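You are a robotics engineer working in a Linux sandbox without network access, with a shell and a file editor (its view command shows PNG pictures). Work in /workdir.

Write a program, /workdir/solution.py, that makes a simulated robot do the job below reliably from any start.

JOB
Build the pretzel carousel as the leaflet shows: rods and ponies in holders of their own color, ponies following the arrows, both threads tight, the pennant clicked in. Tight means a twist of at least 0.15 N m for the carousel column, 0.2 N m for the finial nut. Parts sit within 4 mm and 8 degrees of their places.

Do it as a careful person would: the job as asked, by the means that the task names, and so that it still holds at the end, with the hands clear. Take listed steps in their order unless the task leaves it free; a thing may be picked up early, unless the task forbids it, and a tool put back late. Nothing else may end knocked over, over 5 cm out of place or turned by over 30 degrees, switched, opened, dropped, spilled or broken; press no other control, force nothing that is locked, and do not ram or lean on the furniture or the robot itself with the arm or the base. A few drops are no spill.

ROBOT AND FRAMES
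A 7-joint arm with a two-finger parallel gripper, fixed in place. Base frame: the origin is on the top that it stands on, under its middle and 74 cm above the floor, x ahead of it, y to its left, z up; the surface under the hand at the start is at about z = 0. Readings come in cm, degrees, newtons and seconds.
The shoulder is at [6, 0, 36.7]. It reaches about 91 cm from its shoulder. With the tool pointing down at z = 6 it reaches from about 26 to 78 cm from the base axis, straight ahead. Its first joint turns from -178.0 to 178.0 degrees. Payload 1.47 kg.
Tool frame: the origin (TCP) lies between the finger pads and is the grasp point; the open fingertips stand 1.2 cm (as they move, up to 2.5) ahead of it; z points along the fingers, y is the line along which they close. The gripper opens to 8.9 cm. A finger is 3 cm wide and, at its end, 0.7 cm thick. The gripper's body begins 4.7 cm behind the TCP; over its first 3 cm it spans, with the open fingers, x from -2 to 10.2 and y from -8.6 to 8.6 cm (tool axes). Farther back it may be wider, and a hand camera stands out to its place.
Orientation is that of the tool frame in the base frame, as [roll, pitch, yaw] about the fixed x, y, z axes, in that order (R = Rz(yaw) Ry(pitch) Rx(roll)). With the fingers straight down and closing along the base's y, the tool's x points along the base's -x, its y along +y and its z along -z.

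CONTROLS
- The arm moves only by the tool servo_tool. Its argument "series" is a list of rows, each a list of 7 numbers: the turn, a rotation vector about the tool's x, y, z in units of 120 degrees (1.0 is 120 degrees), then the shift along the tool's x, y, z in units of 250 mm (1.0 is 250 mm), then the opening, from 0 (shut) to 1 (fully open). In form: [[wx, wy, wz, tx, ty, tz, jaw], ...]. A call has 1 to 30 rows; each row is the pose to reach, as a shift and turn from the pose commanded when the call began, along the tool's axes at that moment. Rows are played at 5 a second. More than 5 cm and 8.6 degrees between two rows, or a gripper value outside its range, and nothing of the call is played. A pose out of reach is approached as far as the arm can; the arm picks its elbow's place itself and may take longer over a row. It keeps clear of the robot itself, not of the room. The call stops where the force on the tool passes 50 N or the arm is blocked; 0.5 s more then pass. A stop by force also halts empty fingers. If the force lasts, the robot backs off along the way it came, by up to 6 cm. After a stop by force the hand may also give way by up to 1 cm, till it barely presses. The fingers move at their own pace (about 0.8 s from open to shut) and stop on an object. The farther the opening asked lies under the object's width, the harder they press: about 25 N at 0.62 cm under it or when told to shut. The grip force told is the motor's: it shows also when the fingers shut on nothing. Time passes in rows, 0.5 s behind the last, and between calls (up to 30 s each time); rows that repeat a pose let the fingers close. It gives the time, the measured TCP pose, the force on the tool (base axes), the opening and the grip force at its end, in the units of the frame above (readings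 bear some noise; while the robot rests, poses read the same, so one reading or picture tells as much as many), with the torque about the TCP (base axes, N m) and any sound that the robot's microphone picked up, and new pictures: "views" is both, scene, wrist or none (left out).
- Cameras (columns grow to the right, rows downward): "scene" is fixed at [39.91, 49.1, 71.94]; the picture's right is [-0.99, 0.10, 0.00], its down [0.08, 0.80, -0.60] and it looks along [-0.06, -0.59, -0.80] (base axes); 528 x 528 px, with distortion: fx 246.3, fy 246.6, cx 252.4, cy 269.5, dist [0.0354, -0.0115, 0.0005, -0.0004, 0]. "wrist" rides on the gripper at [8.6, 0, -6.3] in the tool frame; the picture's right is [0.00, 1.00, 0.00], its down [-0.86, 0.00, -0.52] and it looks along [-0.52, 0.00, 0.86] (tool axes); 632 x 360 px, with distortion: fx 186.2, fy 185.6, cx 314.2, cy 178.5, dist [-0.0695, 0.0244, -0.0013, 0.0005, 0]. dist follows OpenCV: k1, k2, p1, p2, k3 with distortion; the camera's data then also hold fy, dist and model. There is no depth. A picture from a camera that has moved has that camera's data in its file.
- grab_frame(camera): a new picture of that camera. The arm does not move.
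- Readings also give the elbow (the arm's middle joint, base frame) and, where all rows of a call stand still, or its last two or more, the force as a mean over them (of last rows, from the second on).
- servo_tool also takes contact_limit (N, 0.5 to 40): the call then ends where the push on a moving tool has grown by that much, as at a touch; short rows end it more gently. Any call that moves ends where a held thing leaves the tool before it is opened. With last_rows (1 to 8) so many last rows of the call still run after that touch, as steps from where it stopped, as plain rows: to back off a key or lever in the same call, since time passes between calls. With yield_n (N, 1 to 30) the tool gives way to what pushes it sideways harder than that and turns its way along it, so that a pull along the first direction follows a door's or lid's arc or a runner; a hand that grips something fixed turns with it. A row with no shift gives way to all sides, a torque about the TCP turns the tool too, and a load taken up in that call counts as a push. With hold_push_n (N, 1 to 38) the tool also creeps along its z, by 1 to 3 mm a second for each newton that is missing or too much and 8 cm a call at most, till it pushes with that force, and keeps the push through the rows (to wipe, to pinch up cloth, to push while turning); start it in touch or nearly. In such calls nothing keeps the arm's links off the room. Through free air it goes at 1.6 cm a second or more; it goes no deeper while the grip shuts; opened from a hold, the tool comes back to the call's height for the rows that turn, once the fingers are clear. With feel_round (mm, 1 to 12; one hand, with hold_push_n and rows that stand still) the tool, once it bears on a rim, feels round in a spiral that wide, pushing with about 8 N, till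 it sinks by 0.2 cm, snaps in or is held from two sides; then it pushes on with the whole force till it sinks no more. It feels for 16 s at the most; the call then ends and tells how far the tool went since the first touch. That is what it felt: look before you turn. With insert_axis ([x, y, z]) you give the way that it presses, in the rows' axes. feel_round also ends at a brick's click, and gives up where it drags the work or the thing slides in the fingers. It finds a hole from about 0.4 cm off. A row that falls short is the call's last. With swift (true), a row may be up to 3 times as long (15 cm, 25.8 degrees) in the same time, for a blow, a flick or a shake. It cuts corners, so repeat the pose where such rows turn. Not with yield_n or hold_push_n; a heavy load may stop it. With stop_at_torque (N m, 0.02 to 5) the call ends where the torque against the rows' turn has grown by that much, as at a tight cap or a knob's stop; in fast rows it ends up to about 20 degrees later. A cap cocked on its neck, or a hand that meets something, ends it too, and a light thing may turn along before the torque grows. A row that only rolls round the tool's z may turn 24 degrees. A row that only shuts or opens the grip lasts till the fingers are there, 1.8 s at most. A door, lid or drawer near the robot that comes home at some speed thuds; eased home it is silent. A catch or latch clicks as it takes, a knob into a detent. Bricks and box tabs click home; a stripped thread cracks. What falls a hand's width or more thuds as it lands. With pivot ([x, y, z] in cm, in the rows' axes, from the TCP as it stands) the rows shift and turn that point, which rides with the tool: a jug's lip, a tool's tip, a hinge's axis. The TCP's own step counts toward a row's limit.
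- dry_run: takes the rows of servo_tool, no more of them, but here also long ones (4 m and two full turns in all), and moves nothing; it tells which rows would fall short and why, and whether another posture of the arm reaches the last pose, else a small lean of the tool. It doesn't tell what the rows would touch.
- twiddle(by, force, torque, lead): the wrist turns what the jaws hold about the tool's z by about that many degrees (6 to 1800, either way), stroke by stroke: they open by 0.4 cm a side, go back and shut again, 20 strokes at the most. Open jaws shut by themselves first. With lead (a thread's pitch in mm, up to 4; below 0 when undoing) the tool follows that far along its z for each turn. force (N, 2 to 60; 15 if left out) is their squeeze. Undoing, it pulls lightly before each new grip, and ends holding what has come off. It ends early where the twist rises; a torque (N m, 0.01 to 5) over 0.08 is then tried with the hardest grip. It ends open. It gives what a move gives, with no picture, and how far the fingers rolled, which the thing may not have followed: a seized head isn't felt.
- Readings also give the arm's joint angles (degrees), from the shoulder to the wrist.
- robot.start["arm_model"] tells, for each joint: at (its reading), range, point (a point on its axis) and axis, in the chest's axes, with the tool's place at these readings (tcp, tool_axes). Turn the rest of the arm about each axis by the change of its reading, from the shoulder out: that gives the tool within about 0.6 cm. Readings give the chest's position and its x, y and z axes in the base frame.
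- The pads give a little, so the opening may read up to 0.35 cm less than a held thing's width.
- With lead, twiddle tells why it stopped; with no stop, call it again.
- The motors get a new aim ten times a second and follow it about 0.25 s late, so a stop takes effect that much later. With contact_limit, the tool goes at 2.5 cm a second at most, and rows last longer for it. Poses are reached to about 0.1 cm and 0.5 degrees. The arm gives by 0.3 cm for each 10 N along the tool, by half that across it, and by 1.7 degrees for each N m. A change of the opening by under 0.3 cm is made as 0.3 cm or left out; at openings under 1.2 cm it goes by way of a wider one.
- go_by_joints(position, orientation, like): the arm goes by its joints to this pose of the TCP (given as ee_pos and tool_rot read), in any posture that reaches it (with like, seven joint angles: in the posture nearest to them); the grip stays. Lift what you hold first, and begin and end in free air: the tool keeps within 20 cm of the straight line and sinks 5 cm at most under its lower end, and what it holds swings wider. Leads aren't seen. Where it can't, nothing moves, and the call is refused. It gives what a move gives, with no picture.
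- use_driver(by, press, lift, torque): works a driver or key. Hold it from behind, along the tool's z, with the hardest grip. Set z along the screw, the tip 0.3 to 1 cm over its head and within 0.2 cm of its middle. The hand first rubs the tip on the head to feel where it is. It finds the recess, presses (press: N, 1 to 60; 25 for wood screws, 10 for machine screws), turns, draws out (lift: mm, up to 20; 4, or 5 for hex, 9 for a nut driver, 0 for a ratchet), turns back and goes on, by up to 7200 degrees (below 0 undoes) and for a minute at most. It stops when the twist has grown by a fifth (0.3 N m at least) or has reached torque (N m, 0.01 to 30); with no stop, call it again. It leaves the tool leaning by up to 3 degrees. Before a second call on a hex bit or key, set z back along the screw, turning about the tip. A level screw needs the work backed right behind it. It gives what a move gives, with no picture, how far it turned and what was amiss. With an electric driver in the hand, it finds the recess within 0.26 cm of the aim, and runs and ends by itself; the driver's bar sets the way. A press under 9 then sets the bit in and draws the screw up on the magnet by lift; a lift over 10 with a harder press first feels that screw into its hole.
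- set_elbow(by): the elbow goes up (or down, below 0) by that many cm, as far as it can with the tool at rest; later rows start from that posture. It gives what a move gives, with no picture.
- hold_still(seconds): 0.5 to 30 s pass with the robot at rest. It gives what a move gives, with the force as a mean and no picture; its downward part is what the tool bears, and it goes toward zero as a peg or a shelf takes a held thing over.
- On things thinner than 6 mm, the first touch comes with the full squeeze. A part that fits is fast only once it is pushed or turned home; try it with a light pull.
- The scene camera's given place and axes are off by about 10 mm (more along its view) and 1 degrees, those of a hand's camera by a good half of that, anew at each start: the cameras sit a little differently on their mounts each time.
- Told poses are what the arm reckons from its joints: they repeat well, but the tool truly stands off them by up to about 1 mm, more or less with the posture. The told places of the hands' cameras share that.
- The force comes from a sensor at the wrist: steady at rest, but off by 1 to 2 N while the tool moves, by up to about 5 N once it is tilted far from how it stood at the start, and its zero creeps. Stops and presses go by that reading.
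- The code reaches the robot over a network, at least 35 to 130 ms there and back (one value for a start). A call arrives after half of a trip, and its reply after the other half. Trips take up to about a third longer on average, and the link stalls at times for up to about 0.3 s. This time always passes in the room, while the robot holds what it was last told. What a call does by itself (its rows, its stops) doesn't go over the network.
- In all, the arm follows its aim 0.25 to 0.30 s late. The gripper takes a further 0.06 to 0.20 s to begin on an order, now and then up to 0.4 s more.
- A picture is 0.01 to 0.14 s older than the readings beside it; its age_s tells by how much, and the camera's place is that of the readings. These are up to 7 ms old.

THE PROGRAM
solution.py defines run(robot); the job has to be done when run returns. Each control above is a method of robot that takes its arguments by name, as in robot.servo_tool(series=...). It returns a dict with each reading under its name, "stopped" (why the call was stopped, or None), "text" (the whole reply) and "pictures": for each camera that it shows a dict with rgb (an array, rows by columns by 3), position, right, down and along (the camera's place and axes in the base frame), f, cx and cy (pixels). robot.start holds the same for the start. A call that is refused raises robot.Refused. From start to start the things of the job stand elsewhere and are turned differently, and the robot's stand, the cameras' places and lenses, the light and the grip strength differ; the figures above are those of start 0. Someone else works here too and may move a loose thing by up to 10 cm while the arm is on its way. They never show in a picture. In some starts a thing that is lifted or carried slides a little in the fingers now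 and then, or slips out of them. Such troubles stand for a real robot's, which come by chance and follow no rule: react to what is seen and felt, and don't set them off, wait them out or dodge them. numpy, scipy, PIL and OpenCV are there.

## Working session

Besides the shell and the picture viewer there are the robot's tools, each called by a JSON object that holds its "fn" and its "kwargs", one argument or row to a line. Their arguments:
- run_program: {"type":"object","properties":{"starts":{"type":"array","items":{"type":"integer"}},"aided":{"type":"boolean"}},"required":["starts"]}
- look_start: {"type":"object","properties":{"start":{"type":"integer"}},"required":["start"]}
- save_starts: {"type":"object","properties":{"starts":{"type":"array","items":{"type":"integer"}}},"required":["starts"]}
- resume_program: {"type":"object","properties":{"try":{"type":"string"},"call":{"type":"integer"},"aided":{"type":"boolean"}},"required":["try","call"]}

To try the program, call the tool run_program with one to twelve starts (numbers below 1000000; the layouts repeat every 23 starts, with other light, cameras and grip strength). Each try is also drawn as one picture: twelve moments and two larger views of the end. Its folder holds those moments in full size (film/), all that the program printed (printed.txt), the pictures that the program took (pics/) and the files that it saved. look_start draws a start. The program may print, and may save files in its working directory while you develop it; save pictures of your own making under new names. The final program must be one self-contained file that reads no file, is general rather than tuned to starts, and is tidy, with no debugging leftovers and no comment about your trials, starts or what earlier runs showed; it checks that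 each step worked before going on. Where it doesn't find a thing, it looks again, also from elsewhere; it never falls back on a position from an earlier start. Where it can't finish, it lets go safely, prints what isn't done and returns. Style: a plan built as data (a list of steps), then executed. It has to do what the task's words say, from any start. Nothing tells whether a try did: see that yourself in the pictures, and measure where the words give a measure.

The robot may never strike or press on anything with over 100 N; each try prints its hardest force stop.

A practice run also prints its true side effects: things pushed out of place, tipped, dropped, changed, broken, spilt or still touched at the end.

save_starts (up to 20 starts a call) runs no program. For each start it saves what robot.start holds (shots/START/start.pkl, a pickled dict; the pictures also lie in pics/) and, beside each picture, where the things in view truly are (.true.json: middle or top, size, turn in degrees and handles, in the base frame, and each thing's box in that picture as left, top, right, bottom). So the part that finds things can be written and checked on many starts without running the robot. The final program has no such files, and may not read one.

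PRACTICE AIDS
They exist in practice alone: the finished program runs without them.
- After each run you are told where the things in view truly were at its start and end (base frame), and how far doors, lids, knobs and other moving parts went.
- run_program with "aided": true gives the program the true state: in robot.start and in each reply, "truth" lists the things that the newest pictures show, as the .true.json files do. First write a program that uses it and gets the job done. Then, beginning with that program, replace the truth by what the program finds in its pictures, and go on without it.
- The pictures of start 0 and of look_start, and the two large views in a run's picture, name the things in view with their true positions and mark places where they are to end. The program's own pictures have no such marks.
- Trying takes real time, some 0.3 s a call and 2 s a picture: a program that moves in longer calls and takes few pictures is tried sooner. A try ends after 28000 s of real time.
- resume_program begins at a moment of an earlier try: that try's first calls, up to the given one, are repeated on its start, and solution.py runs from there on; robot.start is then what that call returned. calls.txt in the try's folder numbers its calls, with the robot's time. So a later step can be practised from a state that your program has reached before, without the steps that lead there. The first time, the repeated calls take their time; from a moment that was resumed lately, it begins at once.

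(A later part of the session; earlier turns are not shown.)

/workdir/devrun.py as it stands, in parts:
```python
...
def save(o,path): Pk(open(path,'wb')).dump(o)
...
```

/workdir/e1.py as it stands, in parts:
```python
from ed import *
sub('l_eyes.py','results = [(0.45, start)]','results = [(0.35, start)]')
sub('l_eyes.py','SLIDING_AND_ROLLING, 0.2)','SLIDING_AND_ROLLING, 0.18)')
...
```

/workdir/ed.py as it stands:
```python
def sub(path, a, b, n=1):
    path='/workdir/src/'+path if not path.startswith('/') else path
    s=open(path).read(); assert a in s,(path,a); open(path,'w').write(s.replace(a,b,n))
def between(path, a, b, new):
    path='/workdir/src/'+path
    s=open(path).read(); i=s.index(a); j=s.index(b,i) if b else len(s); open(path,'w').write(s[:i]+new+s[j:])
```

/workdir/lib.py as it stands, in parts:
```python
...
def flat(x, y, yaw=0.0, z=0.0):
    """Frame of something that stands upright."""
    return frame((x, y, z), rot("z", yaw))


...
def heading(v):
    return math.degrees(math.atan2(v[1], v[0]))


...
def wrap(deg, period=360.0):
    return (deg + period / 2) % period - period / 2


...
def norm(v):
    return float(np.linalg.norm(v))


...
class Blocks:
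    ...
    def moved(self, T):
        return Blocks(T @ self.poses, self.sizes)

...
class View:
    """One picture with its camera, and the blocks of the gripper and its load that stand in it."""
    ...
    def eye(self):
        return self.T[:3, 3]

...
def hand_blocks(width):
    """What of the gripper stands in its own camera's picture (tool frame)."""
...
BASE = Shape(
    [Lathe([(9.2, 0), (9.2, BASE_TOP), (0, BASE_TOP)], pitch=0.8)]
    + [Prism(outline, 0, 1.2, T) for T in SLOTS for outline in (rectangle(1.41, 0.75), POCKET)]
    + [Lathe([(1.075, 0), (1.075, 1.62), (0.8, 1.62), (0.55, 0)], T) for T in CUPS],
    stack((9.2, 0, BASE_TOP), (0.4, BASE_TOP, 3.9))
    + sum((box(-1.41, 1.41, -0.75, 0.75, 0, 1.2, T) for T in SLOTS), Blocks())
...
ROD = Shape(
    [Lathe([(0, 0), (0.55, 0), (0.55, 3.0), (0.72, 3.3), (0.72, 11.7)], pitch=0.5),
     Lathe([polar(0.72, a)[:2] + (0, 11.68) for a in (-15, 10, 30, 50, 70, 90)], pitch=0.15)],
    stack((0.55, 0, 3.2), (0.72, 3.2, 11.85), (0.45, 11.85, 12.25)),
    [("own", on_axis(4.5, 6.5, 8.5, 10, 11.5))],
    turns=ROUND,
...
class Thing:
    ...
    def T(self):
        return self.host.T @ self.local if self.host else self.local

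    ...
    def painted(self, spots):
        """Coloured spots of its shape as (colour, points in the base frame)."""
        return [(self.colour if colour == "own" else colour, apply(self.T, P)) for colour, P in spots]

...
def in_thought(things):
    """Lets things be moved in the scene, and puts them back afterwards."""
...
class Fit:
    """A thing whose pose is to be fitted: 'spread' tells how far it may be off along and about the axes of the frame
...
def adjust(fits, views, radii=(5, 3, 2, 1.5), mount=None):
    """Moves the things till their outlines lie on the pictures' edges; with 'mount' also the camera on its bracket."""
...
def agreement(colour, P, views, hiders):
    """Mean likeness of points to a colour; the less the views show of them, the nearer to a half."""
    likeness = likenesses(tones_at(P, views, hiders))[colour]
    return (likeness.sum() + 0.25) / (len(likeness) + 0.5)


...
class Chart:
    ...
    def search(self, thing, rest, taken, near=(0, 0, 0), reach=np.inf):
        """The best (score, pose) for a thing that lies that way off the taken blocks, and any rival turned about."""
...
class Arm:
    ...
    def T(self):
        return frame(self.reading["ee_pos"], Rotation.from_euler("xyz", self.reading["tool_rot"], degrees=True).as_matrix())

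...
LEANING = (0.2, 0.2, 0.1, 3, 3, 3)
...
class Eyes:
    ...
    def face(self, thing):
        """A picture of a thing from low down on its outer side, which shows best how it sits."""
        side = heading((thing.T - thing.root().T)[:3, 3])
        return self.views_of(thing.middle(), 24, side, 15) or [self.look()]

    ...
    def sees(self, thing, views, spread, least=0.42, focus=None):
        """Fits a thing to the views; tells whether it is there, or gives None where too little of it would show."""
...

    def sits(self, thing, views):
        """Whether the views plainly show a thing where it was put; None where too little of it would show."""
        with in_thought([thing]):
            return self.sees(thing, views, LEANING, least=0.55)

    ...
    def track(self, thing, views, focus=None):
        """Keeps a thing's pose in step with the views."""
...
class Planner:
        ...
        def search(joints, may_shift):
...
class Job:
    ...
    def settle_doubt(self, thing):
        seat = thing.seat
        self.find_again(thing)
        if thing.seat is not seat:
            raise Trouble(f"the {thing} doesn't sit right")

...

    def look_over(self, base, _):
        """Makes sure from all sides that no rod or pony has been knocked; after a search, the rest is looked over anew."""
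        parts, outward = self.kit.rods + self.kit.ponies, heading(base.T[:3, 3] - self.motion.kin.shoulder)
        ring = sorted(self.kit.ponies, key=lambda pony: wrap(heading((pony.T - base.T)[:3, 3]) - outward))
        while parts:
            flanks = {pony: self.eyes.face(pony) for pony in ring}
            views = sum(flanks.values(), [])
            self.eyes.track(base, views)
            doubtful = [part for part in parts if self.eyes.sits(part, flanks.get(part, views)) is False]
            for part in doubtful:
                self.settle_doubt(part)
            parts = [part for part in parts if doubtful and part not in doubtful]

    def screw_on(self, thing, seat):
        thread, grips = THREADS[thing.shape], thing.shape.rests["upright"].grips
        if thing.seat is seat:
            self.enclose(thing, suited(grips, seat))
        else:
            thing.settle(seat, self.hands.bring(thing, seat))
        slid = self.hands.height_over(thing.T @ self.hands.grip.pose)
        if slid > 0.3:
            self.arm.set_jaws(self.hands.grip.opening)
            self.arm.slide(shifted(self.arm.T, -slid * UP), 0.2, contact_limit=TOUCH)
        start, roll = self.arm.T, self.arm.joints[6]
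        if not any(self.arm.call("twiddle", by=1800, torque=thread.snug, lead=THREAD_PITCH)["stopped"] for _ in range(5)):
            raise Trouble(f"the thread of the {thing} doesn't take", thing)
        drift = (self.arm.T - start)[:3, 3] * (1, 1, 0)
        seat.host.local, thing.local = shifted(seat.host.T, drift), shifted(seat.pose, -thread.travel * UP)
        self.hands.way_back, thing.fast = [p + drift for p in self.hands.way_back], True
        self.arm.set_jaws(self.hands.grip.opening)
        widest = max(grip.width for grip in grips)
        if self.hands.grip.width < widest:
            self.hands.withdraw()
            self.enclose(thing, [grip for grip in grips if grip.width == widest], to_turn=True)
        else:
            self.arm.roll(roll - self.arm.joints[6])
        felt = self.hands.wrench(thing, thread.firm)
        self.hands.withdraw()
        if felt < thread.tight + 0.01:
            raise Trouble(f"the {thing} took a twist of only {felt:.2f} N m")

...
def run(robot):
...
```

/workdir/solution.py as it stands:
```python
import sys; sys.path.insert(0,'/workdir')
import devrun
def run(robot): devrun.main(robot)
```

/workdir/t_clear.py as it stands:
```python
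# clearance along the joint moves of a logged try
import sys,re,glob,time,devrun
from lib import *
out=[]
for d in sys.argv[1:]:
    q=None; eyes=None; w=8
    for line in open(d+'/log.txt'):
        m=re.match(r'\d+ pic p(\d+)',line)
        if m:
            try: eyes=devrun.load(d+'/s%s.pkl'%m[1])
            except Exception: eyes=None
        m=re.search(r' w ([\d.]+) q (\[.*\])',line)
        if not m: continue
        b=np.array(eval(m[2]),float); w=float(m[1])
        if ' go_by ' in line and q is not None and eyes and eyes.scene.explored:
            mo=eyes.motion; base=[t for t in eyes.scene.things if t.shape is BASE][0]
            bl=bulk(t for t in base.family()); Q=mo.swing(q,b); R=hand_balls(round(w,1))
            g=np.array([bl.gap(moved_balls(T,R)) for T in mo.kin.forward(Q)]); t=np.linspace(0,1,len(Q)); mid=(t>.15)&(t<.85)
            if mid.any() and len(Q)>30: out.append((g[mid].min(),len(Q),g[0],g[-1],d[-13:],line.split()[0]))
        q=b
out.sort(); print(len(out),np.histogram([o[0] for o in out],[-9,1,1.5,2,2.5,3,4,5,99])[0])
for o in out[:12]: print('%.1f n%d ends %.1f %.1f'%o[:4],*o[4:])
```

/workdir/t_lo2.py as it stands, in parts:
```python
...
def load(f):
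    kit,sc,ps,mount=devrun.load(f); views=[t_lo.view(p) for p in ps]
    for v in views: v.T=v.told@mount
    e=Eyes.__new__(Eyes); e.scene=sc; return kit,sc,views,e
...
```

{"fn": "run_program", "kwargs": {
  "starts": [1036,1040,1039,1042,2312,2317,2318,2322],
  "aided": true
}}

```text
start 1036: the program ran to its end; ended at 2399 s after 1039 calls; force stops 0; side effects: none; picture: runs/059_start1036/film.png
truly, at the start (base frame, cm): carousel base middle [43.0, 6.9, 2.1], turned -141.0 degrees; rod guide middle [60.6, 15.7, 1.0], turned -141.0 degrees; pink pretzel rod middle [25.3, 1.3, 7.4], turned 40.0 degrees; white pretzel rod middle [32.6, -7.4, 7.4], turned 40.0 degrees; pink pretzel rod middle [27.7, -1.6, 7.4], turned 40.0 degrees; white pretzel rod middle [35.0, -10.4, 7.4], turned 40.0 degrees; pink pretzel rod middle [30.2, -4.5, 7.4], turned 40.0 degrees; white pretzel rod middle [37.4, -13.3, 7.4], turned 40.0 degrees; blue pony middle [26.7, -18.1, 4.0], turned -153.0 degrees; yellow pony middle [29.4, -23.5, 4.0], turned -153.0 degrees; purple pony middle [32.2, -28.8, 4.0], turned -153.0 degrees; blue pony middle [19.0, -22.0, 4.0], turned -153.0 degrees; yellow pony middle [21.8, -27.4, 4.0], turned -153.0 degrees; purple pony middle [24.5, -32.7, 4.0], turned -153.0 degrees; striped canopy middle [84.3, 20.9, 2.9], turned 115.0 degrees; carousel column middle [48.9, 32.4, 1.1], turned 15.0 degrees
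truly, at the end (base frame, cm): carousel base middle [43.0, 6.9, 2.1], turned -141.0 degrees; pink pretzel rod middle [41.5, 3.2, 8.8], turned -36.0 degrees; white pretzel rod middle [45.4, 3.8, 8.8], turned -51.0 degrees; white pretzel rod middle [38.9, 6.3, 8.8], turned 99.0 degrees; blue pony middle [37.2, 2.3, 5.6], turned -52.0 degrees; purple pony middle [36.0, 9.6, 5.6], turned -111.0 degrees; yellow pony middle [44.1, -0.5, 5.6], turned 7.0 degrees; purple pony middle [49.8, 4.1, 5.6], turned 68.0 degrees; striped canopy middle [42.9, 6.9, 15.9], turned 161.0 degrees; carousel column middle [43.0, 6.9, 11.2], turned -71.0 degrees; finial nut middle [43.0, 6.9, 20.2], turned 160.0 degrees; pennant middle [42.7, 8.5, 22.7], turned 100.0 degrees; peg block middle [49.6, 23.1, 1.2], turned -118.0 degrees; rod holder middle [30.0, -4.4, 1.5], turned -140.0 degrees
prepared
done: make room round the base
done: screw on the column
done: seat the rod guide
done: seat the white rod
done: seat the white rod
done: seat the white rod
done: seat the pink rod
done: seat the pink rod
done: seat the pink rod
done: seat the purple pony
done: seat the purple pony
done: seat the yellow pony
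done: seat the yellow pony
done: seat the blue pony
done: seat the blue pony
done: look over the base
done: seat the canopy
done: screw on the finial nut
done: click in the pennant
look over the base: the pink rod is not where it was
look over the base: the pink rod is not where it was
done: make room round the base
done: seat the pink rod
look over the base: the pink rod is not where it was
look over the base: the pink rod is not where it was
done: make room round the base
done: seat the pink rod
look over the base: the pink rod is not where it was
seat the pink rod: no grip serves for the pink rod
seat the pink rod: the pink rod is not where it was
seat the pink rod: no grip serves for the pink rod
seat the pink rod: the pink rod is not where it was
seat the pink rod: no grip serves for the pink rod
seat the pink rod: the pink rod is not where it was
seat the pink rod: no grip serves for the pink rod
seat the pink rod: the pink rod is not where it was
seat the pink rod: no grip serves for the pink rod
seat the pink rod: the pink rod is not where it was
seat the pink rod: no grip serves for the pink rod
seat the pink rod: the pink rod is not where it was
not done: seat the pink rod
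not done: look over the base
not done: look over the base

start 1040: the program ran to its end; ended at 2395 s after 1159 calls; force stops 0; side effects: none; picture: runs/059_start1040/film.png
truly, at the start (base frame, cm): carousel base middle [31.0, 34.9, 2.1], turned -82.0 degrees; rod guide middle [31.9, 55.8, 1.0], turned -103.0 degrees; pink pretzel rod middle [21.3, 16.5, 7.4], turned 95.0 degrees; white pretzel rod middle [32.7, 17.5, 7.4], turned 95.0 degrees; pink pretzel rod middle [25.1, 16.8, 7.4], turned 95.0 degrees; white pretzel rod middle [36.5, 17.8, 7.4], turned 95.0 degrees; pink pretzel rod middle [28.9, 17.2, 7.4], turned 95.0 degrees; white pretzel rod middle [40.3, 18.1, 7.4], turned 95.0 degrees; blue pony middle [25.3, 4.6, 4.0], turned -101.0 degrees; yellow pony middle [31.2, 3.5, 4.0], turned -101.0 degrees; purple pony middle [37.1, 2.3, 4.0], turned -101.0 degrees; blue pony middle [23.7, -3.8, 4.0], turned -101.0 degrees; yellow pony middle [29.6, -5.0, 4.0], turned -101.0 degrees; purple pony middle [35.4, -6.1, 4.0], turned -101.0 degrees; striped canopy middle [35.6, 76.8, 2.9], turned -144.0 degrees; carousel column middle [13.1, 37.9, 1.1], turned 40.0 degrees
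truly, at the end (base frame, cm): carousel base middle [31.0, 34.9, 2.1], turned -82.0 degrees; blue pony middle [30.0, 42.2, 5.6], turned -172.0 degrees; purple pony middle [36.9, 39.4, 5.6], turned 128.0 degrees; striped canopy middle [31.1, 34.9, 15.9], turned -134.0 degrees; finial nut middle [31.0, 34.9, 20.2], turned -103.0 degrees; pennant middle [29.5, 35.6, 22.7], turned 155.0 degrees; pony board middle [30.4, -0.9, 1.1], turned -101.0 degrees
prepared
done: make room round the base
screw on the column: the column is not where it was
done: screw on the column
done: seat the rod guide
done: seat the white rod
done: seat the white rod
done: seat the white rod
done: seat the pink rod
done: seat the pink rod
done: seat the pink rod
done: seat the purple pony
done: seat the purple pony
seat the yellow pony: things don't stand as planned
done: seat the yellow pony
done: seat the yellow pony
seat the blue pony: the blue pony doesn't go in
done: make room round the base
done: seat the blue pony
done: seat the blue pony
done: look over the base
done: seat the canopy
screw on the finial nut: the finial nut is not where it was
done: screw on the finial nut
done: click in the pennant
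look over the base: the pink rod is not where it was
look over the base: the pink rod is not where it was
done: seat the pink rod
look over the base: the pink rod is not where it was
look over the base: the pink rod is not where it was
done: seat the pink rod
look over the base: the white rod doesn't sit right
seat the white rod: no grip serves for the white rod
done: seat the pink rod
seat the white rod: no grip serves for the white rod
seat the white rod: no grip serves for the white rod
seat the white rod: no grip serves for the white rod
seat the white rod: no grip serves for the white rod
seat the white rod: no grip serves for the white rod
seat the white rod: no grip serves for the white rod
seat the white rod: no grip serves for the white rod
seat the white rod: no grip serves for the white rod
seat the white rod: no grip serves for the white rod
seat the white rod: no grip serves for the white rod
seat the white rod: no grip serves for the white rod
not done: seat the white rod
not done: look over the base

start 1039: the program ran to its end; ended at 1873 s after 910 calls; force stops 0; side effects: none; picture: runs/059_start1039/film.png
truly, at the start (base frame, cm): carousel base middle [35.2, -26.1, 2.1], turned 180.0 degrees; rod guide middle [56.5, -33.5, 1.0], turned -167.0 degrees; pink pretzel rod middle [18.9, -21.5, 7.4], turned 4.0 degrees; white pretzel rod middle [19.7, -32.9, 7.4], turned 4.0 degrees; pink pretzel rod middle [19.1, -25.3, 7.4], turned 4.0 degrees; white pretzel rod middle [20.0, -36.7, 7.4], turned 4.0 degrees; pink pretzel rod middle [19.4, -29.1, 7.4], turned 4.0 degrees; white pretzel rod middle [20.2, -40.5, 7.4], turned 4.0 degrees; blue pony middle [9.3, -20.2, 4.0], turned 178.0 degrees; yellow pony middle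 [9.1, -26.2, 4.0], turned 178.0 degrees; purple pony middle [8.9, -32.2, 4.0], turned 178.0 degrees; blue pony middle [0.7, -20.0, 4.0], turned 178.0 degrees; yellow pony middle [0.5, -26.0, 4.0], turned 178.0 degrees; purple pony middle [0.3, -32.0, 4.0], turned 178.0 degrees; striped canopy middle [79.6, -41.2, 2.9], turned -129.0 degrees; carousel column middle [74.1, -20.9, 1.1], turned -106.0 degrees
truly, at the end (base frame, cm): carousel base middle [35.2, -26.1, 2.1], turned 180.0 degrees; pink pretzel rod middle [31.7, -28.0, 8.8], turned -60.0 degrees; blue pony middle [27.8, -26.0, 5.6], turned -90.0 degrees; yellow pony middle [31.5, -32.5, 5.6], turned -31.0 degrees; purple pony middle [38.9, -32.5, 5.6], turned 29.0 degrees; purple pony middle [31.6, -19.7, 5.6], turned -151.0 degrees; striped canopy middle [35.2, -26.2, 15.9], turned -130.0 degrees; finial nut middle [35.2, -26.1, 20.2], turned 6.0 degrees; pennant middle [36.9, -26.1, 22.7], turned 1.0 degrees; rod holder middle [19.4, -28.9, 1.5], turned -176.0 degrees; peg block middle [51.5, -20.0, 1.2], turned -180.0 degrees; pony board middle [4.5, -25.9, 1.1], turned 179.0 degrees
prepared
done: make room round the base
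screw on the column: something is in the way
done: screw on the column
done: seat the rod guide
done: seat the white rod
done: seat the white rod
done: seat the white rod
done: seat the pink rod
done: seat the pink rod
done: seat the pink rod
done: seat the purple pony
seat the purple pony: the arm was stopped on its way: the held thing left the tool; the commanded pose is now the measured one
seat the purple pony: things don't stand as planned
done: seat the purple pony
seat the yellow pony: the yellow pony is not where it was
done: seat the yellow pony
done: seat the yellow pony
done: seat the blue pony
done: seat the blue pony
done: look over the base
done: seat the canopy
done: screw on the finial nut
done: click in the pennant
done: look over the base

start 1042: the program ran to its end; ended at 3009 s after 1391 calls; force stops 0; side effects: none; picture: runs/059_start1042/film.png
truly, at the start (base frame, cm): carousel base middle [16.8, -34.4, 2.1], turned 7.0 degrees; rod guide middle [42.3, -56.3, 1.0], turned -80.0 degrees; pink pretzel rod middle [28.9, -18.4, 7.4], turned -92.0 degrees; white pretzel rod middle [17.5, -18.0, 7.4], turned -92.0 degrees; pink pretzel rod middle [25.1, -18.2, 7.4], turned -92.0 degrees; white pretzel rod middle [13.7, -17.9, 7.4], turned -92.0 degrees; pink pretzel rod middle [21.3, -18.1, 7.4], turned -92.0 degrees; white pretzel rod middle [9.9, -17.7, 7.4], turned -92.0 degrees; blue pony middle [30.9, -5.7, 4.0], turned 63.0 degrees; yellow pony middle [25.6, -3.1, 4.0], turned 63.0 degrees; purple pony middle [20.2, -0.4, 4.0], turned 63.0 degrees; blue pony middle [34.8, 1.9, 4.0], turned 63.0 degrees; yellow pony middle [29.4, 4.6, 4.0], turned 63.0 degrees; purple pony middle [24.1, 7.3, 4.0], turned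 63.0 degrees; striped canopy middle [2.6, -74.1, 2.9], turned 168.0 degrees; carousel column middle [41.6, -33.3, 1.1], turned -7.0 degrees
truly, at the end (base frame, cm): carousel base middle [16.7, -34.4, 2.1], turned 7.0 degrees; purple pony middle [21.2, -40.3, 5.6], turned 37.0 degrees; striped canopy middle [16.7, -34.3, 15.9], turned -175.0 degrees; finial nut middle [16.7, -34.4, 20.2], turned -76.0 degrees; pennant middle [15.8, -33.0, 22.7], turned 126.0 degrees; leaflet middle [-5.9, -36.3, 13.3], turned 88.0 degrees
prepared
done: make room round the base
done: screw on the column
seat the rod guide: the rod guide is not where it was
done: seat the rod guide
done: seat the pink rod
done: seat the pink rod
done: seat the pink rod
done: seat the white rod
done: seat the white rod
done: seat the white rod
done: seat the blue pony
done: seat the blue pony
done: seat the yellow pony
done: seat the yellow pony
done: seat the purple pony
seat the purple pony: the purple pony doesn't go in
seat the purple pony: the arm was stopped on its way: the held thing left the tool; the commanded pose is now the measured one
done: make room round the base
seat the purple pony: the purple pony is not where it was
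seat the purple pony: the purple pony is not where it was
done: seat the purple pony
done: look over the base
done: seat the canopy
done: screw on the finial nut
done: click in the pennant
look over the base: the pink rod is not where it was
look over the base: the pink rod is not where it was
seat the pink rod: the pink rod is not where it was
seat the pink rod: the pink rod is not where it was
done: seat the pink rod
look over the base: the pink rod is not where it was
look over the base: the pink rod is not where it was
seat the pink rod: the pink rod is not where it was
seat the pink rod: the pink rod is not where it was
seat the pink rod: the pink rod is not where it was
seat the pink rod: the pink rod is not where it was
done: seat the pink rod
look over the base: the pink rod is not where it was
look over the base: the pink rod is not where it was
seat the pink rod: the pink rod is not where it was
seat the pink rod: the pink rod is not where it was
seat the pink rod: the pink rod is not where it was
seat the pink rod: the pink rod is not where it was
seat the pink rod: the pink rod is not where it was
seat the pink rod: the pink rod is not where it was
not done: seat the pink rod
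not done: look over the base

start 2312: the program ran to its end; ended at 2168 s after 962 calls; force stops 0; side effects: none; picture: runs/059_start2312/film.png
truly, at the start (base frame, cm): carousel base middle [33.4, 10.8, 2.1], turned -53.0 degrees; rod guide middle [19.8, 24.4, 1.0], turned 48.0 degrees; pink pretzel rod middle [38.3, -6.2, 7.4], turned 131.0 degrees; white pretzel rod middle [47.0, 1.2, 7.4], turned 131.0 degrees; pink pretzel rod middle [41.2, -3.7, 7.4], turned 131.0 degrees; white pretzel rod middle [49.9, 3.7, 7.4], turned 131.0 degrees; pink pretzel rod middle [44.1, -1.3, 7.4], turned 131.0 degrees; white pretzel rod middle [52.7, 6.2, 7.4], turned 131.0 degrees; blue pony middle [43.0, -17.3, 4.0], turned -78.0 degrees; yellow pony middle [48.8, -16.1, 4.0], turned -78.0 degrees; purple pony middle [54.7, -14.8, 4.0], turned -78.0 degrees; blue pony middle [44.7, -25.7, 4.0], turned -78.0 degrees; yellow pony middle [50.6, -24.5, 4.0], turned -78.0 degrees; purple pony middle [56.5, -23.3, 4.0], turned -78.0 degrees; striped canopy middle [8.3, 51.0, 2.9], turned 44.0 degrees; carousel column middle [22.7, 2.7, 1.1], turned 164.0 degrees
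truly, at the end (base frame, cm): carousel base middle [27.5, -27.7, 2.1], turned -54.0 degrees; pink pretzel rod middle [27.0, -23.7, 8.8], turned 96.0 degrees; white pretzel rod middle [23.8, -26.0, 8.8], turned -174.0 degrees; white pretzel rod middle [30.7, -25.3, 8.8], turned 36.0 degrees; blue pony middle [23.1, -21.7, 5.6], turned -144.0 degrees; yellow pony middle [20.1, -28.4, 5.6], turned -84.0 degrees; blue pony middle [31.7, -33.7, 5.6], turned 36.0 degrees; yellow pony middle [34.9, -27.0, 5.6], turned 96.0 degrees; purple pony middle [30.5, -20.9, 5.6], turned 156.0 degrees; striped canopy middle [27.5, -27.7, 15.9], turned 82.0 degrees; carousel column middle [27.5, -27.7, 11.2], turned 27.0 degrees; finial nut middle [27.5, -27.7, 20.2], turned -70.0 degrees; pennant middle [25.8, -27.9, 22.7], turned -172.0 degrees; pony board middle [49.8, -20.5, 1.1], turned -78.0 degrees; rod holder middle [43.9, -1.4, 1.5], turned -49.0 degrees
prepared
done: make room round the base
done: screw on the column
done: seat the rod guide
done: seat the white rod
done: seat the white rod
done: seat the white rod
done: seat the pink rod
done: seat the pink rod
done: seat the pink rod
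done: seat the yellow pony
done: seat the blue pony
done: seat the blue pony
done: seat the yellow pony
done: seat the purple pony
done: seat the purple pony
done: look over the base
done: seat the canopy
done: screw on the finial nut
done: click in the pennant
look over the base: the pink rod is not where it was
done: make room round the base
seat the pink rod: no grip serves for the pink rod
seat the pink rod: no grip serves for the pink rod
seat the pink rod: no grip serves for the pink rod
seat the pink rod: no grip serves for the pink rod
seat the pink rod: the pink rod is not where it was
seat the pink rod: no grip serves for the pink rod
seat the pink rod: the pink rod is not where it was
seat the pink rod: no grip serves for the pink rod
seat the pink rod: the pink rod is not where it was
seat the pink rod: no grip serves for the pink rod
seat the pink rod: the pink rod is not where it was
seat the pink rod: no grip serves for the pink rod
not done: seat the pink rod
not done: look over the base
not done: look over the base

start 2317: the program ran to its end; ended at 2984 s after 1401 calls; force stops 0; side effects: none; picture: runs/059_start2317/film.png
truly, at the start (base frame, cm): carousel base middle [27.3, 21.7, 2.1], turned 123.0 degrees; rod guide middle [56.0, 11.1, 1.0], turned -145.0 degrees; pink pretzel rod middle [26.7, -3.4, 7.4], turned 42.0 degrees; white pretzel rod middle [34.2, -11.9, 7.4], turned 42.0 degrees; pink pretzel rod middle [29.2, -6.2, 7.4], turned 42.0 degrees; white pretzel rod middle [36.8, -14.8, 7.4], turned 42.0 degrees; pink pretzel rod middle [31.7, -9.1, 7.4], turned 42.0 degrees; white pretzel rod middle [39.3, -17.6, 7.4], turned 42.0 degrees; blue pony middle [19.7, -14.3, 4.0], turned -141.0 degrees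; yellow pony middle [23.5, -19.0, 4.0], turned -141.0 degrees; purple pony middle [27.3, -23.6, 4.0], turned -141.0 degrees; blue pony middle [13.1, -19.8, 4.0], turned -141.0 degrees; yellow pony middle [16.9, -24.4, 4.0], turned -141.0 degrees; purple pony middle [20.7, -29.1, 4.0], turned -141.0 degrees; striped canopy middle [68.8, 36.5, 2.9], turned -36.0 degrees; carousel column middle [78.2, 20.6, 1.1], turned -130.0 degrees
truly, at the end (base frame, cm): carousel base middle [39.0, 12.8, 2.1], turned 123.0 degrees; pink pretzel rod middle [35.4, 14.7, 8.8], turned -177.0 degrees; white pretzel rod middle [38.8, 16.8, 8.8], turned 93.0 degrees; purple pony middle [35.6, 6.3, 5.6], turned -27.0 degrees; blue pony middle [35.0, 19.1, 5.6], turned -147.0 degrees; yellow pony middle [31.6, 12.5, 5.6], turned -87.0 degrees; purple pony middle [42.4, 19.4, 5.6], turned 153.0 degrees; striped canopy middle [39.0, 12.8, 15.9], turned -36.0 degrees; finial nut middle [39.0, 12.8, 20.2], turned -100.0 degrees; pennant middle [39.7, 14.3, 22.7], turned 64.0 degrees; peg block middle [50.6, 22.3, 1.2], turned -135.0 degrees; rod holder middle [31.5, -8.9, 1.5], turned -138.0 degrees
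prepared
done: make room round the base
done: screw on the column
done: seat the rod guide
done: seat the white rod
done: seat the white rod
done: seat the white rod
done: seat the pink rod
done: seat the pink rod
done: seat the pink rod
done: seat the purple pony
done: seat the purple pony
done: seat the yellow pony
seat the yellow pony: nothing bears the yellow pony
done: seat the yellow pony
done: seat the blue pony
seat the blue pony: something is in the way
done: seat the blue pony
done: look over the base
done: seat the canopy
done: screw on the finial nut
done: click in the pennant
look over the base: the pink rod is not where it was
look over the base: the pink rod is not where it was
done: seat the pink rod
look over the base: the pink rod is not where it was
look over the base: the pink rod is not where it was
done: seat the pink rod
look over the base: the pink rod is not where it was
seat the pink rod: no grip serves for the pink rod
seat the pink rod: the pink rod is not where it was
seat the pink rod: no grip serves for the pink rod
seat the pink rod: the pink rod is not where it was
seat the pink rod: no grip serves for the pink rod
seat the pink rod: the pink rod is not where it was
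seat the pink rod: no grip serves for the pink rod
seat the pink rod: the pink rod is not where it was
seat the pink rod: no grip serves for the pink rod
seat the pink rod: the pink rod is not where it was
seat the pink rod: no grip serves for the pink rod
seat the pink rod: no grip serves for the pink rod
seat the pink rod: the pink rod is not where it was
not done: seat the pink rod
not done: look over the base

start 2318: the program ran to its end; ended at 2545 s after 1124 calls; force stops 0; side effects: none; picture: runs/059_start2318/film.png
truly, at the start (base frame, cm): carousel base middle [37.8, -2.5, 2.1], turned -135.0 degrees; rod guide middle [53.1, 8.2, 1.0], turned -153.0 degrees; pink pretzel rod middle [22.0, -6.1, 7.4], turned 49.0 degrees; white pretzel rod middle [30.6, -13.5, 7.4], turned 49.0 degrees; pink pretzel rod middle [24.9, -8.6, 7.4], turned 49.0 degrees; white pretzel rod middle [33.5, -16.0, 7.4], turned 49.0 degrees; pink pretzel rod middle [27.8, -11.0, 7.4], turned 49.0 degrees; white pretzel rod middle [36.4, -18.5, 7.4], turned 49.0 degrees; blue pony middle [17.9, -18.9, 4.0], turned -156.0 degrees; yellow pony middle [20.3, -24.4, 4.0], turned -156.0 degrees; purple pony middle [22.7, -29.9, 4.0], turned -156.0 degrees; blue pony middle [10.0, -22.3, 4.0], turned -156.0 degrees; yellow pony middle [12.4, -27.8, 4.0], turned -156.0 degrees; purple pony middle [14.8, -33.3, 4.0], turned -156.0 degrees; striped canopy middle [72.3, 21.2, 2.9], turned -14.0 degrees; carousel column middle [22.2, 5.1, 1.1], turned -152.0 degrees
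truly, at the end (base frame, cm): carousel base middle [38.2, -2.0, 2.1], turned -142.0 degrees; pink pretzel rod middle [35.7, 1.2, 8.8], turned 159.0 degrees; white pretzel rod middle [39.7, 1.7, 8.8], turned 104.0 degrees; blue pony middle [32.4, -6.6, 5.6], turned -52.0 degrees; purple pony middle [45.1, -4.7, 5.6], turned 68.0 degrees; blue pony middle [44.0, 2.6, 5.6], turned 128.0 degrees; yellow pony middle [37.1, 5.3, 5.6], turned -172.0 degrees; purple pony middle [31.3, 0.7, 5.6], turned -112.0 degrees; striped canopy middle [38.2, -2.0, 15.9], turned -28.0 degrees; carousel column middle [38.2, -2.0, 11.2], turned -24.0 degrees; finial nut middle [38.2, -2.0, 20.2], turned 70.0 degrees; pennant middle [39.1, -0.7, 22.7], turned 55.0 degrees; rod holder middle [27.6, -10.9, 1.5], turned -131.0 degrees; peg block middle [43.5, 15.2, 1.2], turned -135.0 degrees; leaflet middle [54.6, -22.1, 13.3], turned -133.0 degrees
prepared
done: make room round the base
screw on the column: the column doesn't go in
done: make room round the base
done: screw on the column
done: seat the rod guide
done: seat the white rod
done: seat the white rod
done: seat the white rod
done: seat the pink rod
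done: seat the pink rod
done: seat the pink rod
done: seat the purple pony
seat the purple pony: things don't stand as planned
done: seat the purple pony
seat the yellow pony: the arm was stopped on its way: the held thing left the tool; the commanded pose is now the measured one
seat the yellow pony: the yellow pony is not where it was
done: seat the yellow pony
seat the yellow pony: the yellow pony is not where it was
seat the yellow pony: the yellow pony is not where it was
done: seat the yellow pony
done: seat the blue pony
done: seat the blue pony
done: look over the base
seat the canopy: the canopy is not where it was
done: seat the canopy
done: screw on the finial nut
done: click in the pennant
look over the base: the pink rod is not where it was
look over the base: the pink rod is not where it was
done: seat the pink rod
look over the base: the pink rod is not where it was
look over the base: the pink rod is not where it was
done: seat the pink rod
look over the base: the pink rod is not where it was
look over the base: the pink rod is not where it was
done: seat the pink rod
done: look over the base

start 2322: the program ran to its end; ended at 2921 s after 1367 calls; force stops 0; side effects: none; picture: runs/059_start2322/film.png
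truly, at the start (base frame, cm): carousel base middle [39.5, 8.1, 2.1], turned 51.0 degrees; rod guide middle [64.7, 13.2, 1.0], turned -137.0 degrees; pink pretzel rod middle [25.6, -1.4, 7.4], turned 43.0 degrees; white pretzel rod middle [33.4, -9.8, 7.4], turned 43.0 degrees; pink pretzel rod middle [28.2, -4.2, 7.4], turned 43.0 degrees; white pretzel rod middle [35.9, -12.6, 7.4], turned 43.0 degrees; pink pretzel rod middle [30.8, -7.0, 7.4], turned 43.0 degrees; white pretzel rod middle [38.5, -15.4, 7.4], turned 43.0 degrees; blue pony middle [16.9, -14.5, 4.0], turned -126.0 degrees; yellow pony middle [21.7, -18.0, 4.0], turned -126.0 degrees; purple pony middle [26.6, -21.5, 4.0], turned -126.0 degrees; blue pony middle [11.9, -21.5, 4.0], turned -126.0 degrees; yellow pony middle [16.7, -25.0, 4.0], turned -126.0 degrees; purple pony middle [21.6, -28.5, 4.0], turned -126.0 degrees; striped canopy middle [79.3, 26.1, 2.9], turned -147.0 degrees; carousel column middle [47.1, 28.2, 1.1], turned -6.0 degrees
truly, at the end (base frame, cm): carousel base middle [39.4, 8.1, 2.1], turned 51.0 degrees; white pretzel rod middle [38.7, 4.2, 8.8], turned 6.0 degrees; blue pony middle [34.8, 2.4, 5.6], turned -39.0 degrees; yellow pony middle [42.0, 1.2, 5.6], turned 20.0 degrees; purple pony middle [46.7, 6.9, 5.6], turned 80.0 degrees; blue pony middle [44.1, 13.8, 5.6], turned 141.0 degrees; striped canopy middle [39.4, 8.2, 15.9], turned -144.0 degrees; finial nut middle [39.4, 8.1, 20.2], turned 95.0 degrees; pennant middle [40.5, 9.4, 22.7], turned 50.0 degrees; leaflet middle [54.5, -19.8, 13.3], turned -134.0 degrees
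prepared
done: make room round the base
done: screw on the column
done: seat the rod guide
done: seat the white rod
done: seat the white rod
done: seat the white rod
done: seat the pink rod
done: seat the pink rod
done: seat the pink rod
done: seat the purple pony
seat the purple pony: things don't stand as planned
done: seat the purple pony
done: seat the yellow pony
done: seat the yellow pony
seat the blue pony: the blue pony doesn't go in
done: make room round the base
done: seat the blue pony
done: seat the blue pony
done: look over the base
done: seat the canopy
done: screw on the finial nut
done: click in the pennant
look over the base: the pink rod is not where it was
look over the base: the pink rod is not where it was
done: seat the pink rod
done: seat the pink rod
look over the base: the pink rod doesn't sit right
seat the pink rod: no grip serves for the pink rod
done: seat the pink rod
look over the base: the white rod is not where it was
done: make room round the base
seat the white rod: no grip serves for the white rod
seat the white rod: the white rod is not where it was
done: seat the pink rod
done: seat the pink rod
seat the white rod: no grip serves for the white rod
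seat the white rod: the white rod is not where it was
seat the white rod: no grip serves for the white rod
seat the white rod: no grip serves for the white rod
seat the white rod: no grip serves for the white rod
seat the white rod: no grip serves for the white rod
seat the white rod: no grip serves for the white rod
seat the white rod: no grip serves for the white rod
seat the white rod: no grip serves for the white rod
seat the white rod: no grip serves for the white rod
not done: seat the white rod
not done: look over the base
not done: look over the base
```

```bash
cd /workdir && cp lib.py solution.py; cat > t_los.py <<'E'
import sys,re,glob
for d in sorted(glob.glob('runs/%s_start*'%sys.argv[1])):
    L=open(d+'/log.txt').read().split('\n'); out=[]; i=0; pic=0
    while i<len(L):
        m=re.search(r'pic p(\d+)',L[i]); pic=int(m[1]) if m else pic
        j=i
        while j<len(L) and re.match(r'   fit \w+ (rod|pony)  n',L[j]): j+=1
        if j-i>=6: out.append('p%d '%pic+' '.join('%s%s%d'%(l.split()[1][0],l.split()[2][0],100*float(l.split()[4][1:])) for l in L[i:j]))
        i=j+1
    for o in out[:2]: print(d[-4:],o)
E
python3 t_los.py 059; python3 - <<'E'
import pickle,re,subprocess,numpy as np,cv2
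from PIL import Image
o=subprocess.run('python3 t_los.py 059',shell=True,capture_output=True,text=True).stdout.split('\n')
rows=[]
for l in (o[0],o[1],o[7]):
    st,p=l.split()[:2]; p=int(p[1:])
    rows.append(np.concatenate([cv2.resize(pickle.load(open('runs/059_start%s/p%03d.pkl'%(st,k),'rb'))['rgb'][120:290,239:389],(240,272),interpolation=cv2.INTER_CUBIC) for k in range(p-5,p+1)],1))
Image.fromarray(np.concatenate(rows)).save('v/a.png')
E
```

```text
1036 p106 pr69 pr68 pr69 wr80 wr74 wr77 bp70 yp95 pp81 bp88 yp92 pp88
1036 p130 pr62 pr47 pr71 wr62 wr48 wr68 bp79 yp91 pp81 bp92 yp91 pp88
1039 p177 pr72 pr69 pr71 wr71 wr72 wr86 bp85 yp91 pp97 bp88 yp95 pp72
1039 p199 pr64 pr56 pr65 wr69 wr73 wr89 bp91 yp89 pp95 bp92 yp94 pp83
1040 p133 pr75 pr74 pr66 wr79 wr76 wr79 bp92 yp97 pp78 bp88 yp95 pp94
1040 p160 pr83 pr38 pr61 wr77 wr70 wr81 bp98 yp92 pp81 bp92 yp90 pp92
1042 p141 pr56 pr74 pr72 wr76 wr75 wr74 bp86 yp86 pp89 bp87 yp83 pp74
1042 p168 pr36 pr44 pr46 wr57 wr55 wr62 bp90 yp79 pp81 bp79 yp84 pp72
2312 p113 pr70 pr57 pr61 wr69 wr63 wr69 bp89 yp86 pp88 bp81 yp95 pp89
2312 p137 pr70 pr41 pr55 wr64 wr56 wr62 bp89 yp86 pp83 bp77 yp89 pp92
2317 p152 pr72 pr77 pr71 wr76 wr82 wr87 bp98 yp87 pp84 bp100 yp77 pp91
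2317 p176 pr54 pr51 pr41 wr54 wr55 wr65 bp95 yp98 pp87 bp94 yp76 pp94
2318 p172 pr69 pr73 pr79 wr73 wr80 wr78 bp87 yp89 pp95 bp98 yp91 pp77
2318 p201 pr60 pr76 pr52 wr64 wr60 wr71 bp84 yp95 pp92 bp91 yp94 pp84
2322 p143 pr73 pr75 pr77 wr77 wr75 wr79 bp85 yp81 pp90 bp92 yp97 pp84
2322 p165 pr51 pr55 pr50 wr70 wr73 wr67 bp84 yp87 pp87 bp94 yp86 pp86
```

View /workdir/v/a.png

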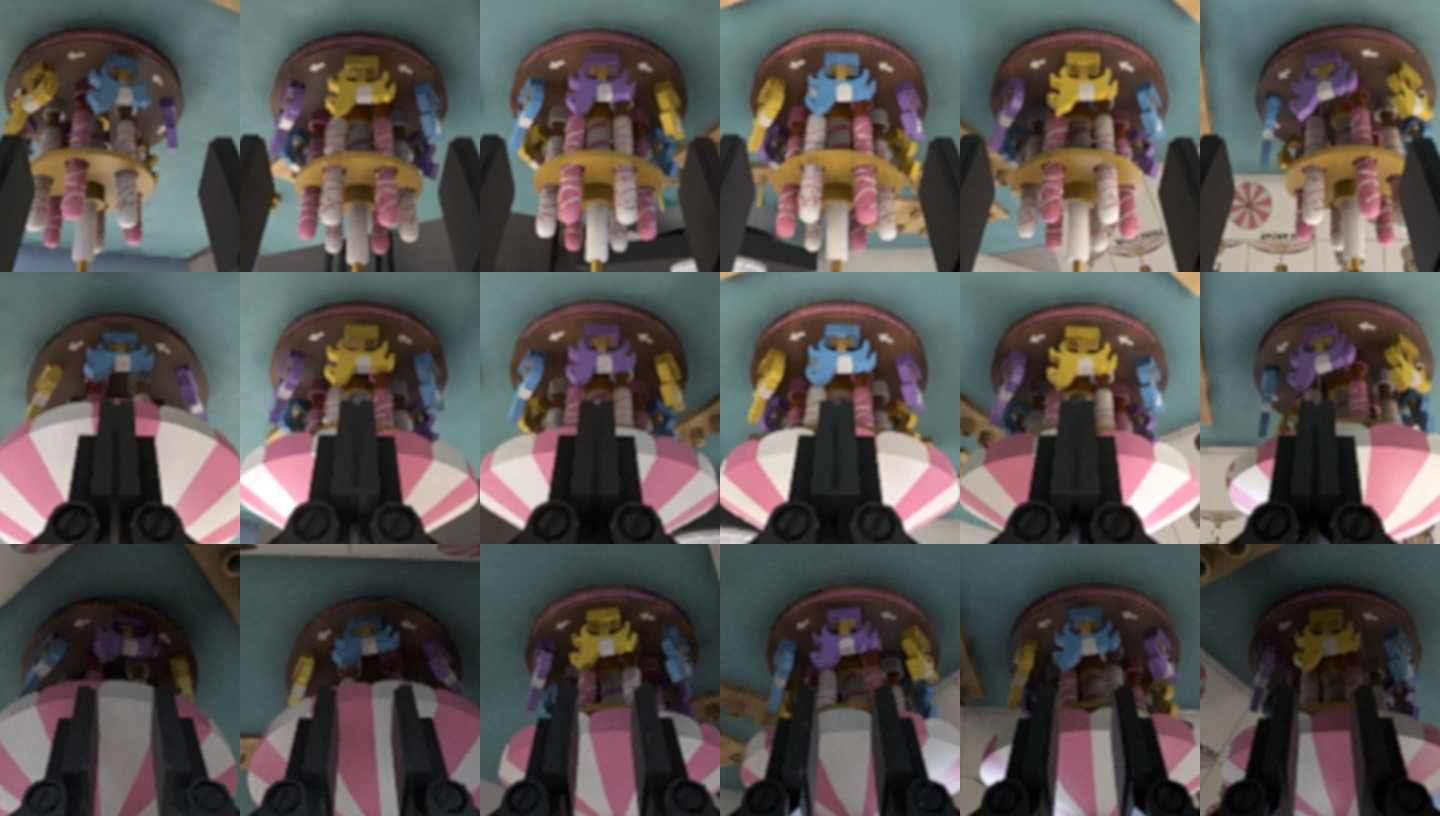

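```bash
cd /workdir && cat > t_lo5.py <<'E'
import sys,pickle,subprocess,devrun
from lib import *
o=subprocess.run('python3 t_los.py 059',shell=True,capture_output=True,text=True).stdout.strip().split('\n')
for l in o[::2]:
    st,p=l.split()[:2]; p=int(p[1:]); d='runs/059_start%s/'%st; views=[]
    for k in range(p-5,p+1):
        e=devrun.load(d+'s%03d.pkl'%k); views.append(View(pickle.load(open(d+'p%03d.pkl'%k,'rb')),e.mount,hand_blocks(e.arm.width).moved(e.arm.T)))
    sc=e.scene; base=[t for t in sc.things if t.shape is BASE][0]; e.track(base,views)
    def test(t,n):
        with in_thought([t]):
            vs=sorted(views,key=lambda v:norm(v.eye[:2]-t.T[:2,3])-norm(v.eye[:2]-base.T[:2,3]))[:n]
            fit=Fit(t,sc,LEANING); adjust([fit],vs,(6,4,2.5,1.5))
            return '%2d/%d'%(100*fit.match,10*agreement(*t.painted(t.shape.spots)[0],vs,fit.hiders))
    rods=[t for t in sc.things if t.shape is ROD]; out=[]
    for n in (6,2):
        out+=[test(t,n) for t in rods]+['-']
        for t in rods:
            with in_thought([t]): t.local=flat(0,0,30)@t.local; out.append(test(t,n))
        out.append('|')
    print(st,*out)
E
python3 t_lo5.py
```

```text
1036 68/9 68/9 69/8 80/8 73/8 76/7 - 33/1 38/2 31/0 30/1 39/2 34/4 | 77/9 55/9 57/7 88/9 82/9 83/8 - 37/1 19/1 36/0 20/1 36/1 37/3 |
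1039 71/8 69/8 71/9 70/6 71/6 86/7 - 53/2 43/2 38/2 46/3 33/2 51/1 | 79/9 65/9 67/8 81/8 73/5 88/9 - 37/3 38/2 51/2 43/1 43/2 48/1 |
1040 75/9 73/8 66/8 79/8 76/7 78/8 - 49/1 32/2 36/2 36/2 20/2 36/2 | 78/8 72/8 69/7 88/8 75/7 84/9 - 45/1 36/0 45/1 37/1 41/2 26/1 |
1042 56/8 73/9 72/8 75/8 74/7 74/6 - 29/2 32/3 22/1 29/3 25/1 25/1 | 58/9 69/9 63/8 86/9 78/8 74/7 - 21/1 17/3 25/0 31/4 34/1 31/0 |
2312 70/9 58/8 60/8 69/7 62/6 68/7 - 38/4 36/4 27/2 36/0 27/2 35/2 | 83/9 56/9 53/9 65/9 67/7 80/9 - 42/3 41/4 32/2 31/0 30/1 34/3 |
2317 72/9 76/8 70/8 75/7 81/7 87/7 - 39/3 45/2 34/1 40/2 36/2 42/1 | 73/8 75/8 62/8 88/8 83/5 86/7 - 31/3 47/2 43/0 38/2 45/2 50/1 |
2318 68/8 72/9 78/9 72/8 80/7 78/8 - 43/1 42/2 44/2 40/2 35/2 38/1 | 70/9 72/9 74/9 75/8 82/7 79/9 - 56/1 48/1 44/0 39/1 43/0 43/1 |
2322 73/8 75/8 76/8 77/7 75/5 78/6 - 41/2 37/1 38/3 36/1 27/2 35/0 | 70/9 67/8 63/9 83/9 76/7 70/6 - 33/2 33/1 41/1 44/2 27/0 28/0 |
```

```bash
cd /workdir && python3 - <<'E'
from ed import sub, between
sub('l_eyes.py','''    def sits(self, thing, views):''','''    def sits(self, thing, views, least=0.55):''')
sub('l_eyes.py','''            return self.sees(thing, views, LEANING, least=0.55)''','''            return self.sees(thing, views, LEANING, least)''')
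between('q_job.py',"    def look_over(self","    def screw_on(",'''    def look_over(self, base, _):
        """Makes sure from all sides that no pony has been knocked, nor a rod as long as the canopy doesn't shut them in.
        After a search for one of them, the rest are looked over anew."""
        outward = heading(base.T[:3, 3] - self.motion.kin.shoulder)
        ponies = sorted(self.kit.ponies, key=lambda pony: wrap(heading((pony.T - base.T)[:3, 3]) - outward))
        parts = ponies + ([] if self.kit.canopy.host is base else self.kit.rods)
        while parts:
            flanks = {pony: self.eyes.face(pony) for pony in ponies}
            views = sum(flanks.values(), [])
            self.eyes.track(base, views)
            doubtful = [part for part in parts if self.eyes.sits(part, flanks.get(part, views), 0.48) is False]
            for part in doubtful:
                self.settle_doubt(part)
            parts = [part for part in parts if doubtful and part not in doubtful]

''')
E
sh mk.sh; awk 'length>130' lib.py; python3 t_clear.py runs/059_start* | head -5; for s in 1039 1042 2317 2318; do grep -n "^## " runs/059_start$s/log.txt | grep -v "done:\|pink rod\|white rod" | cut -c1-110 | sed "s/^/$s /"; done
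```

```text
2079 [   0    0    1   16   64  364  273 1361]
2.0 n33 ends 6.0 4.1 059_start1042 391
2.0 n77 ends 6.0 2.2 059_start1036 905
2.1 n53 ends 4.6 6.0 059_start1042 402
2.1 n32 ends 1.7 5.6 059_start1036 757
1039 42:## prepared [92s]
1039 62:## screw on the column: something is in the way [146s]
1039 448:## seat the purple pony: the arm was stopped on its way: the held thing left the tool; the commanded pose 
1039 799:## seat the purple pony: things don't stand as planned [885s]
1039 1362:## seat the yellow pony: the yellow pony is not where it was [1106s]
1039 2288:## end real 2231s cpu 164s mem 333
1042 75:## prepared [195s]
1042 167:## seat the rod guide: the rod guide is not where it was [449s]
1042 1600:## seat the purple pony: the purple pony doesn't go in [1154s]
1042 1615:## seat the purple pony: the arm was stopped on its way: the held thing left the tool; the commanded pose
1042 1619:## seat the purple pony: the purple pony is not where it was [1192s]
1042 1643:## seat the purple pony: the purple pony is not where it was [1232s]
1042 2902:## end real 3884s cpu 776s mem 446
2317 50:## prepared [116s]
2317 909:## seat the yellow pony: nothing bears the yellow pony [1202s]
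2317 1459:## seat the blue pony: something is in the way [1518s]
2317 2617:## end real 3932s cpu 688s mem 460
2318 45:## prepared [101s]
2318 142:## screw on the column: the column doesn't go in [384s]
2318 627:## seat the purple pony: things don't stand as planned [1095s]
2318 807:## seat the yellow pony: the arm was stopped on its way: the held thing left the tool; the commanded pose 
2318 824:## seat the yellow pony: the yellow pony is not where it was [1186s]
2318 1234:## seat the yellow pony: the yellow pony is not where it was [1407s]
2318 1250:## seat the yellow pony: the yellow pony is not where it was [1442s]
2318 1839:## seat the canopy: the canopy is not where it was [1823s]
2318 2399:## end real 3326s cpu 468s mem 448
```

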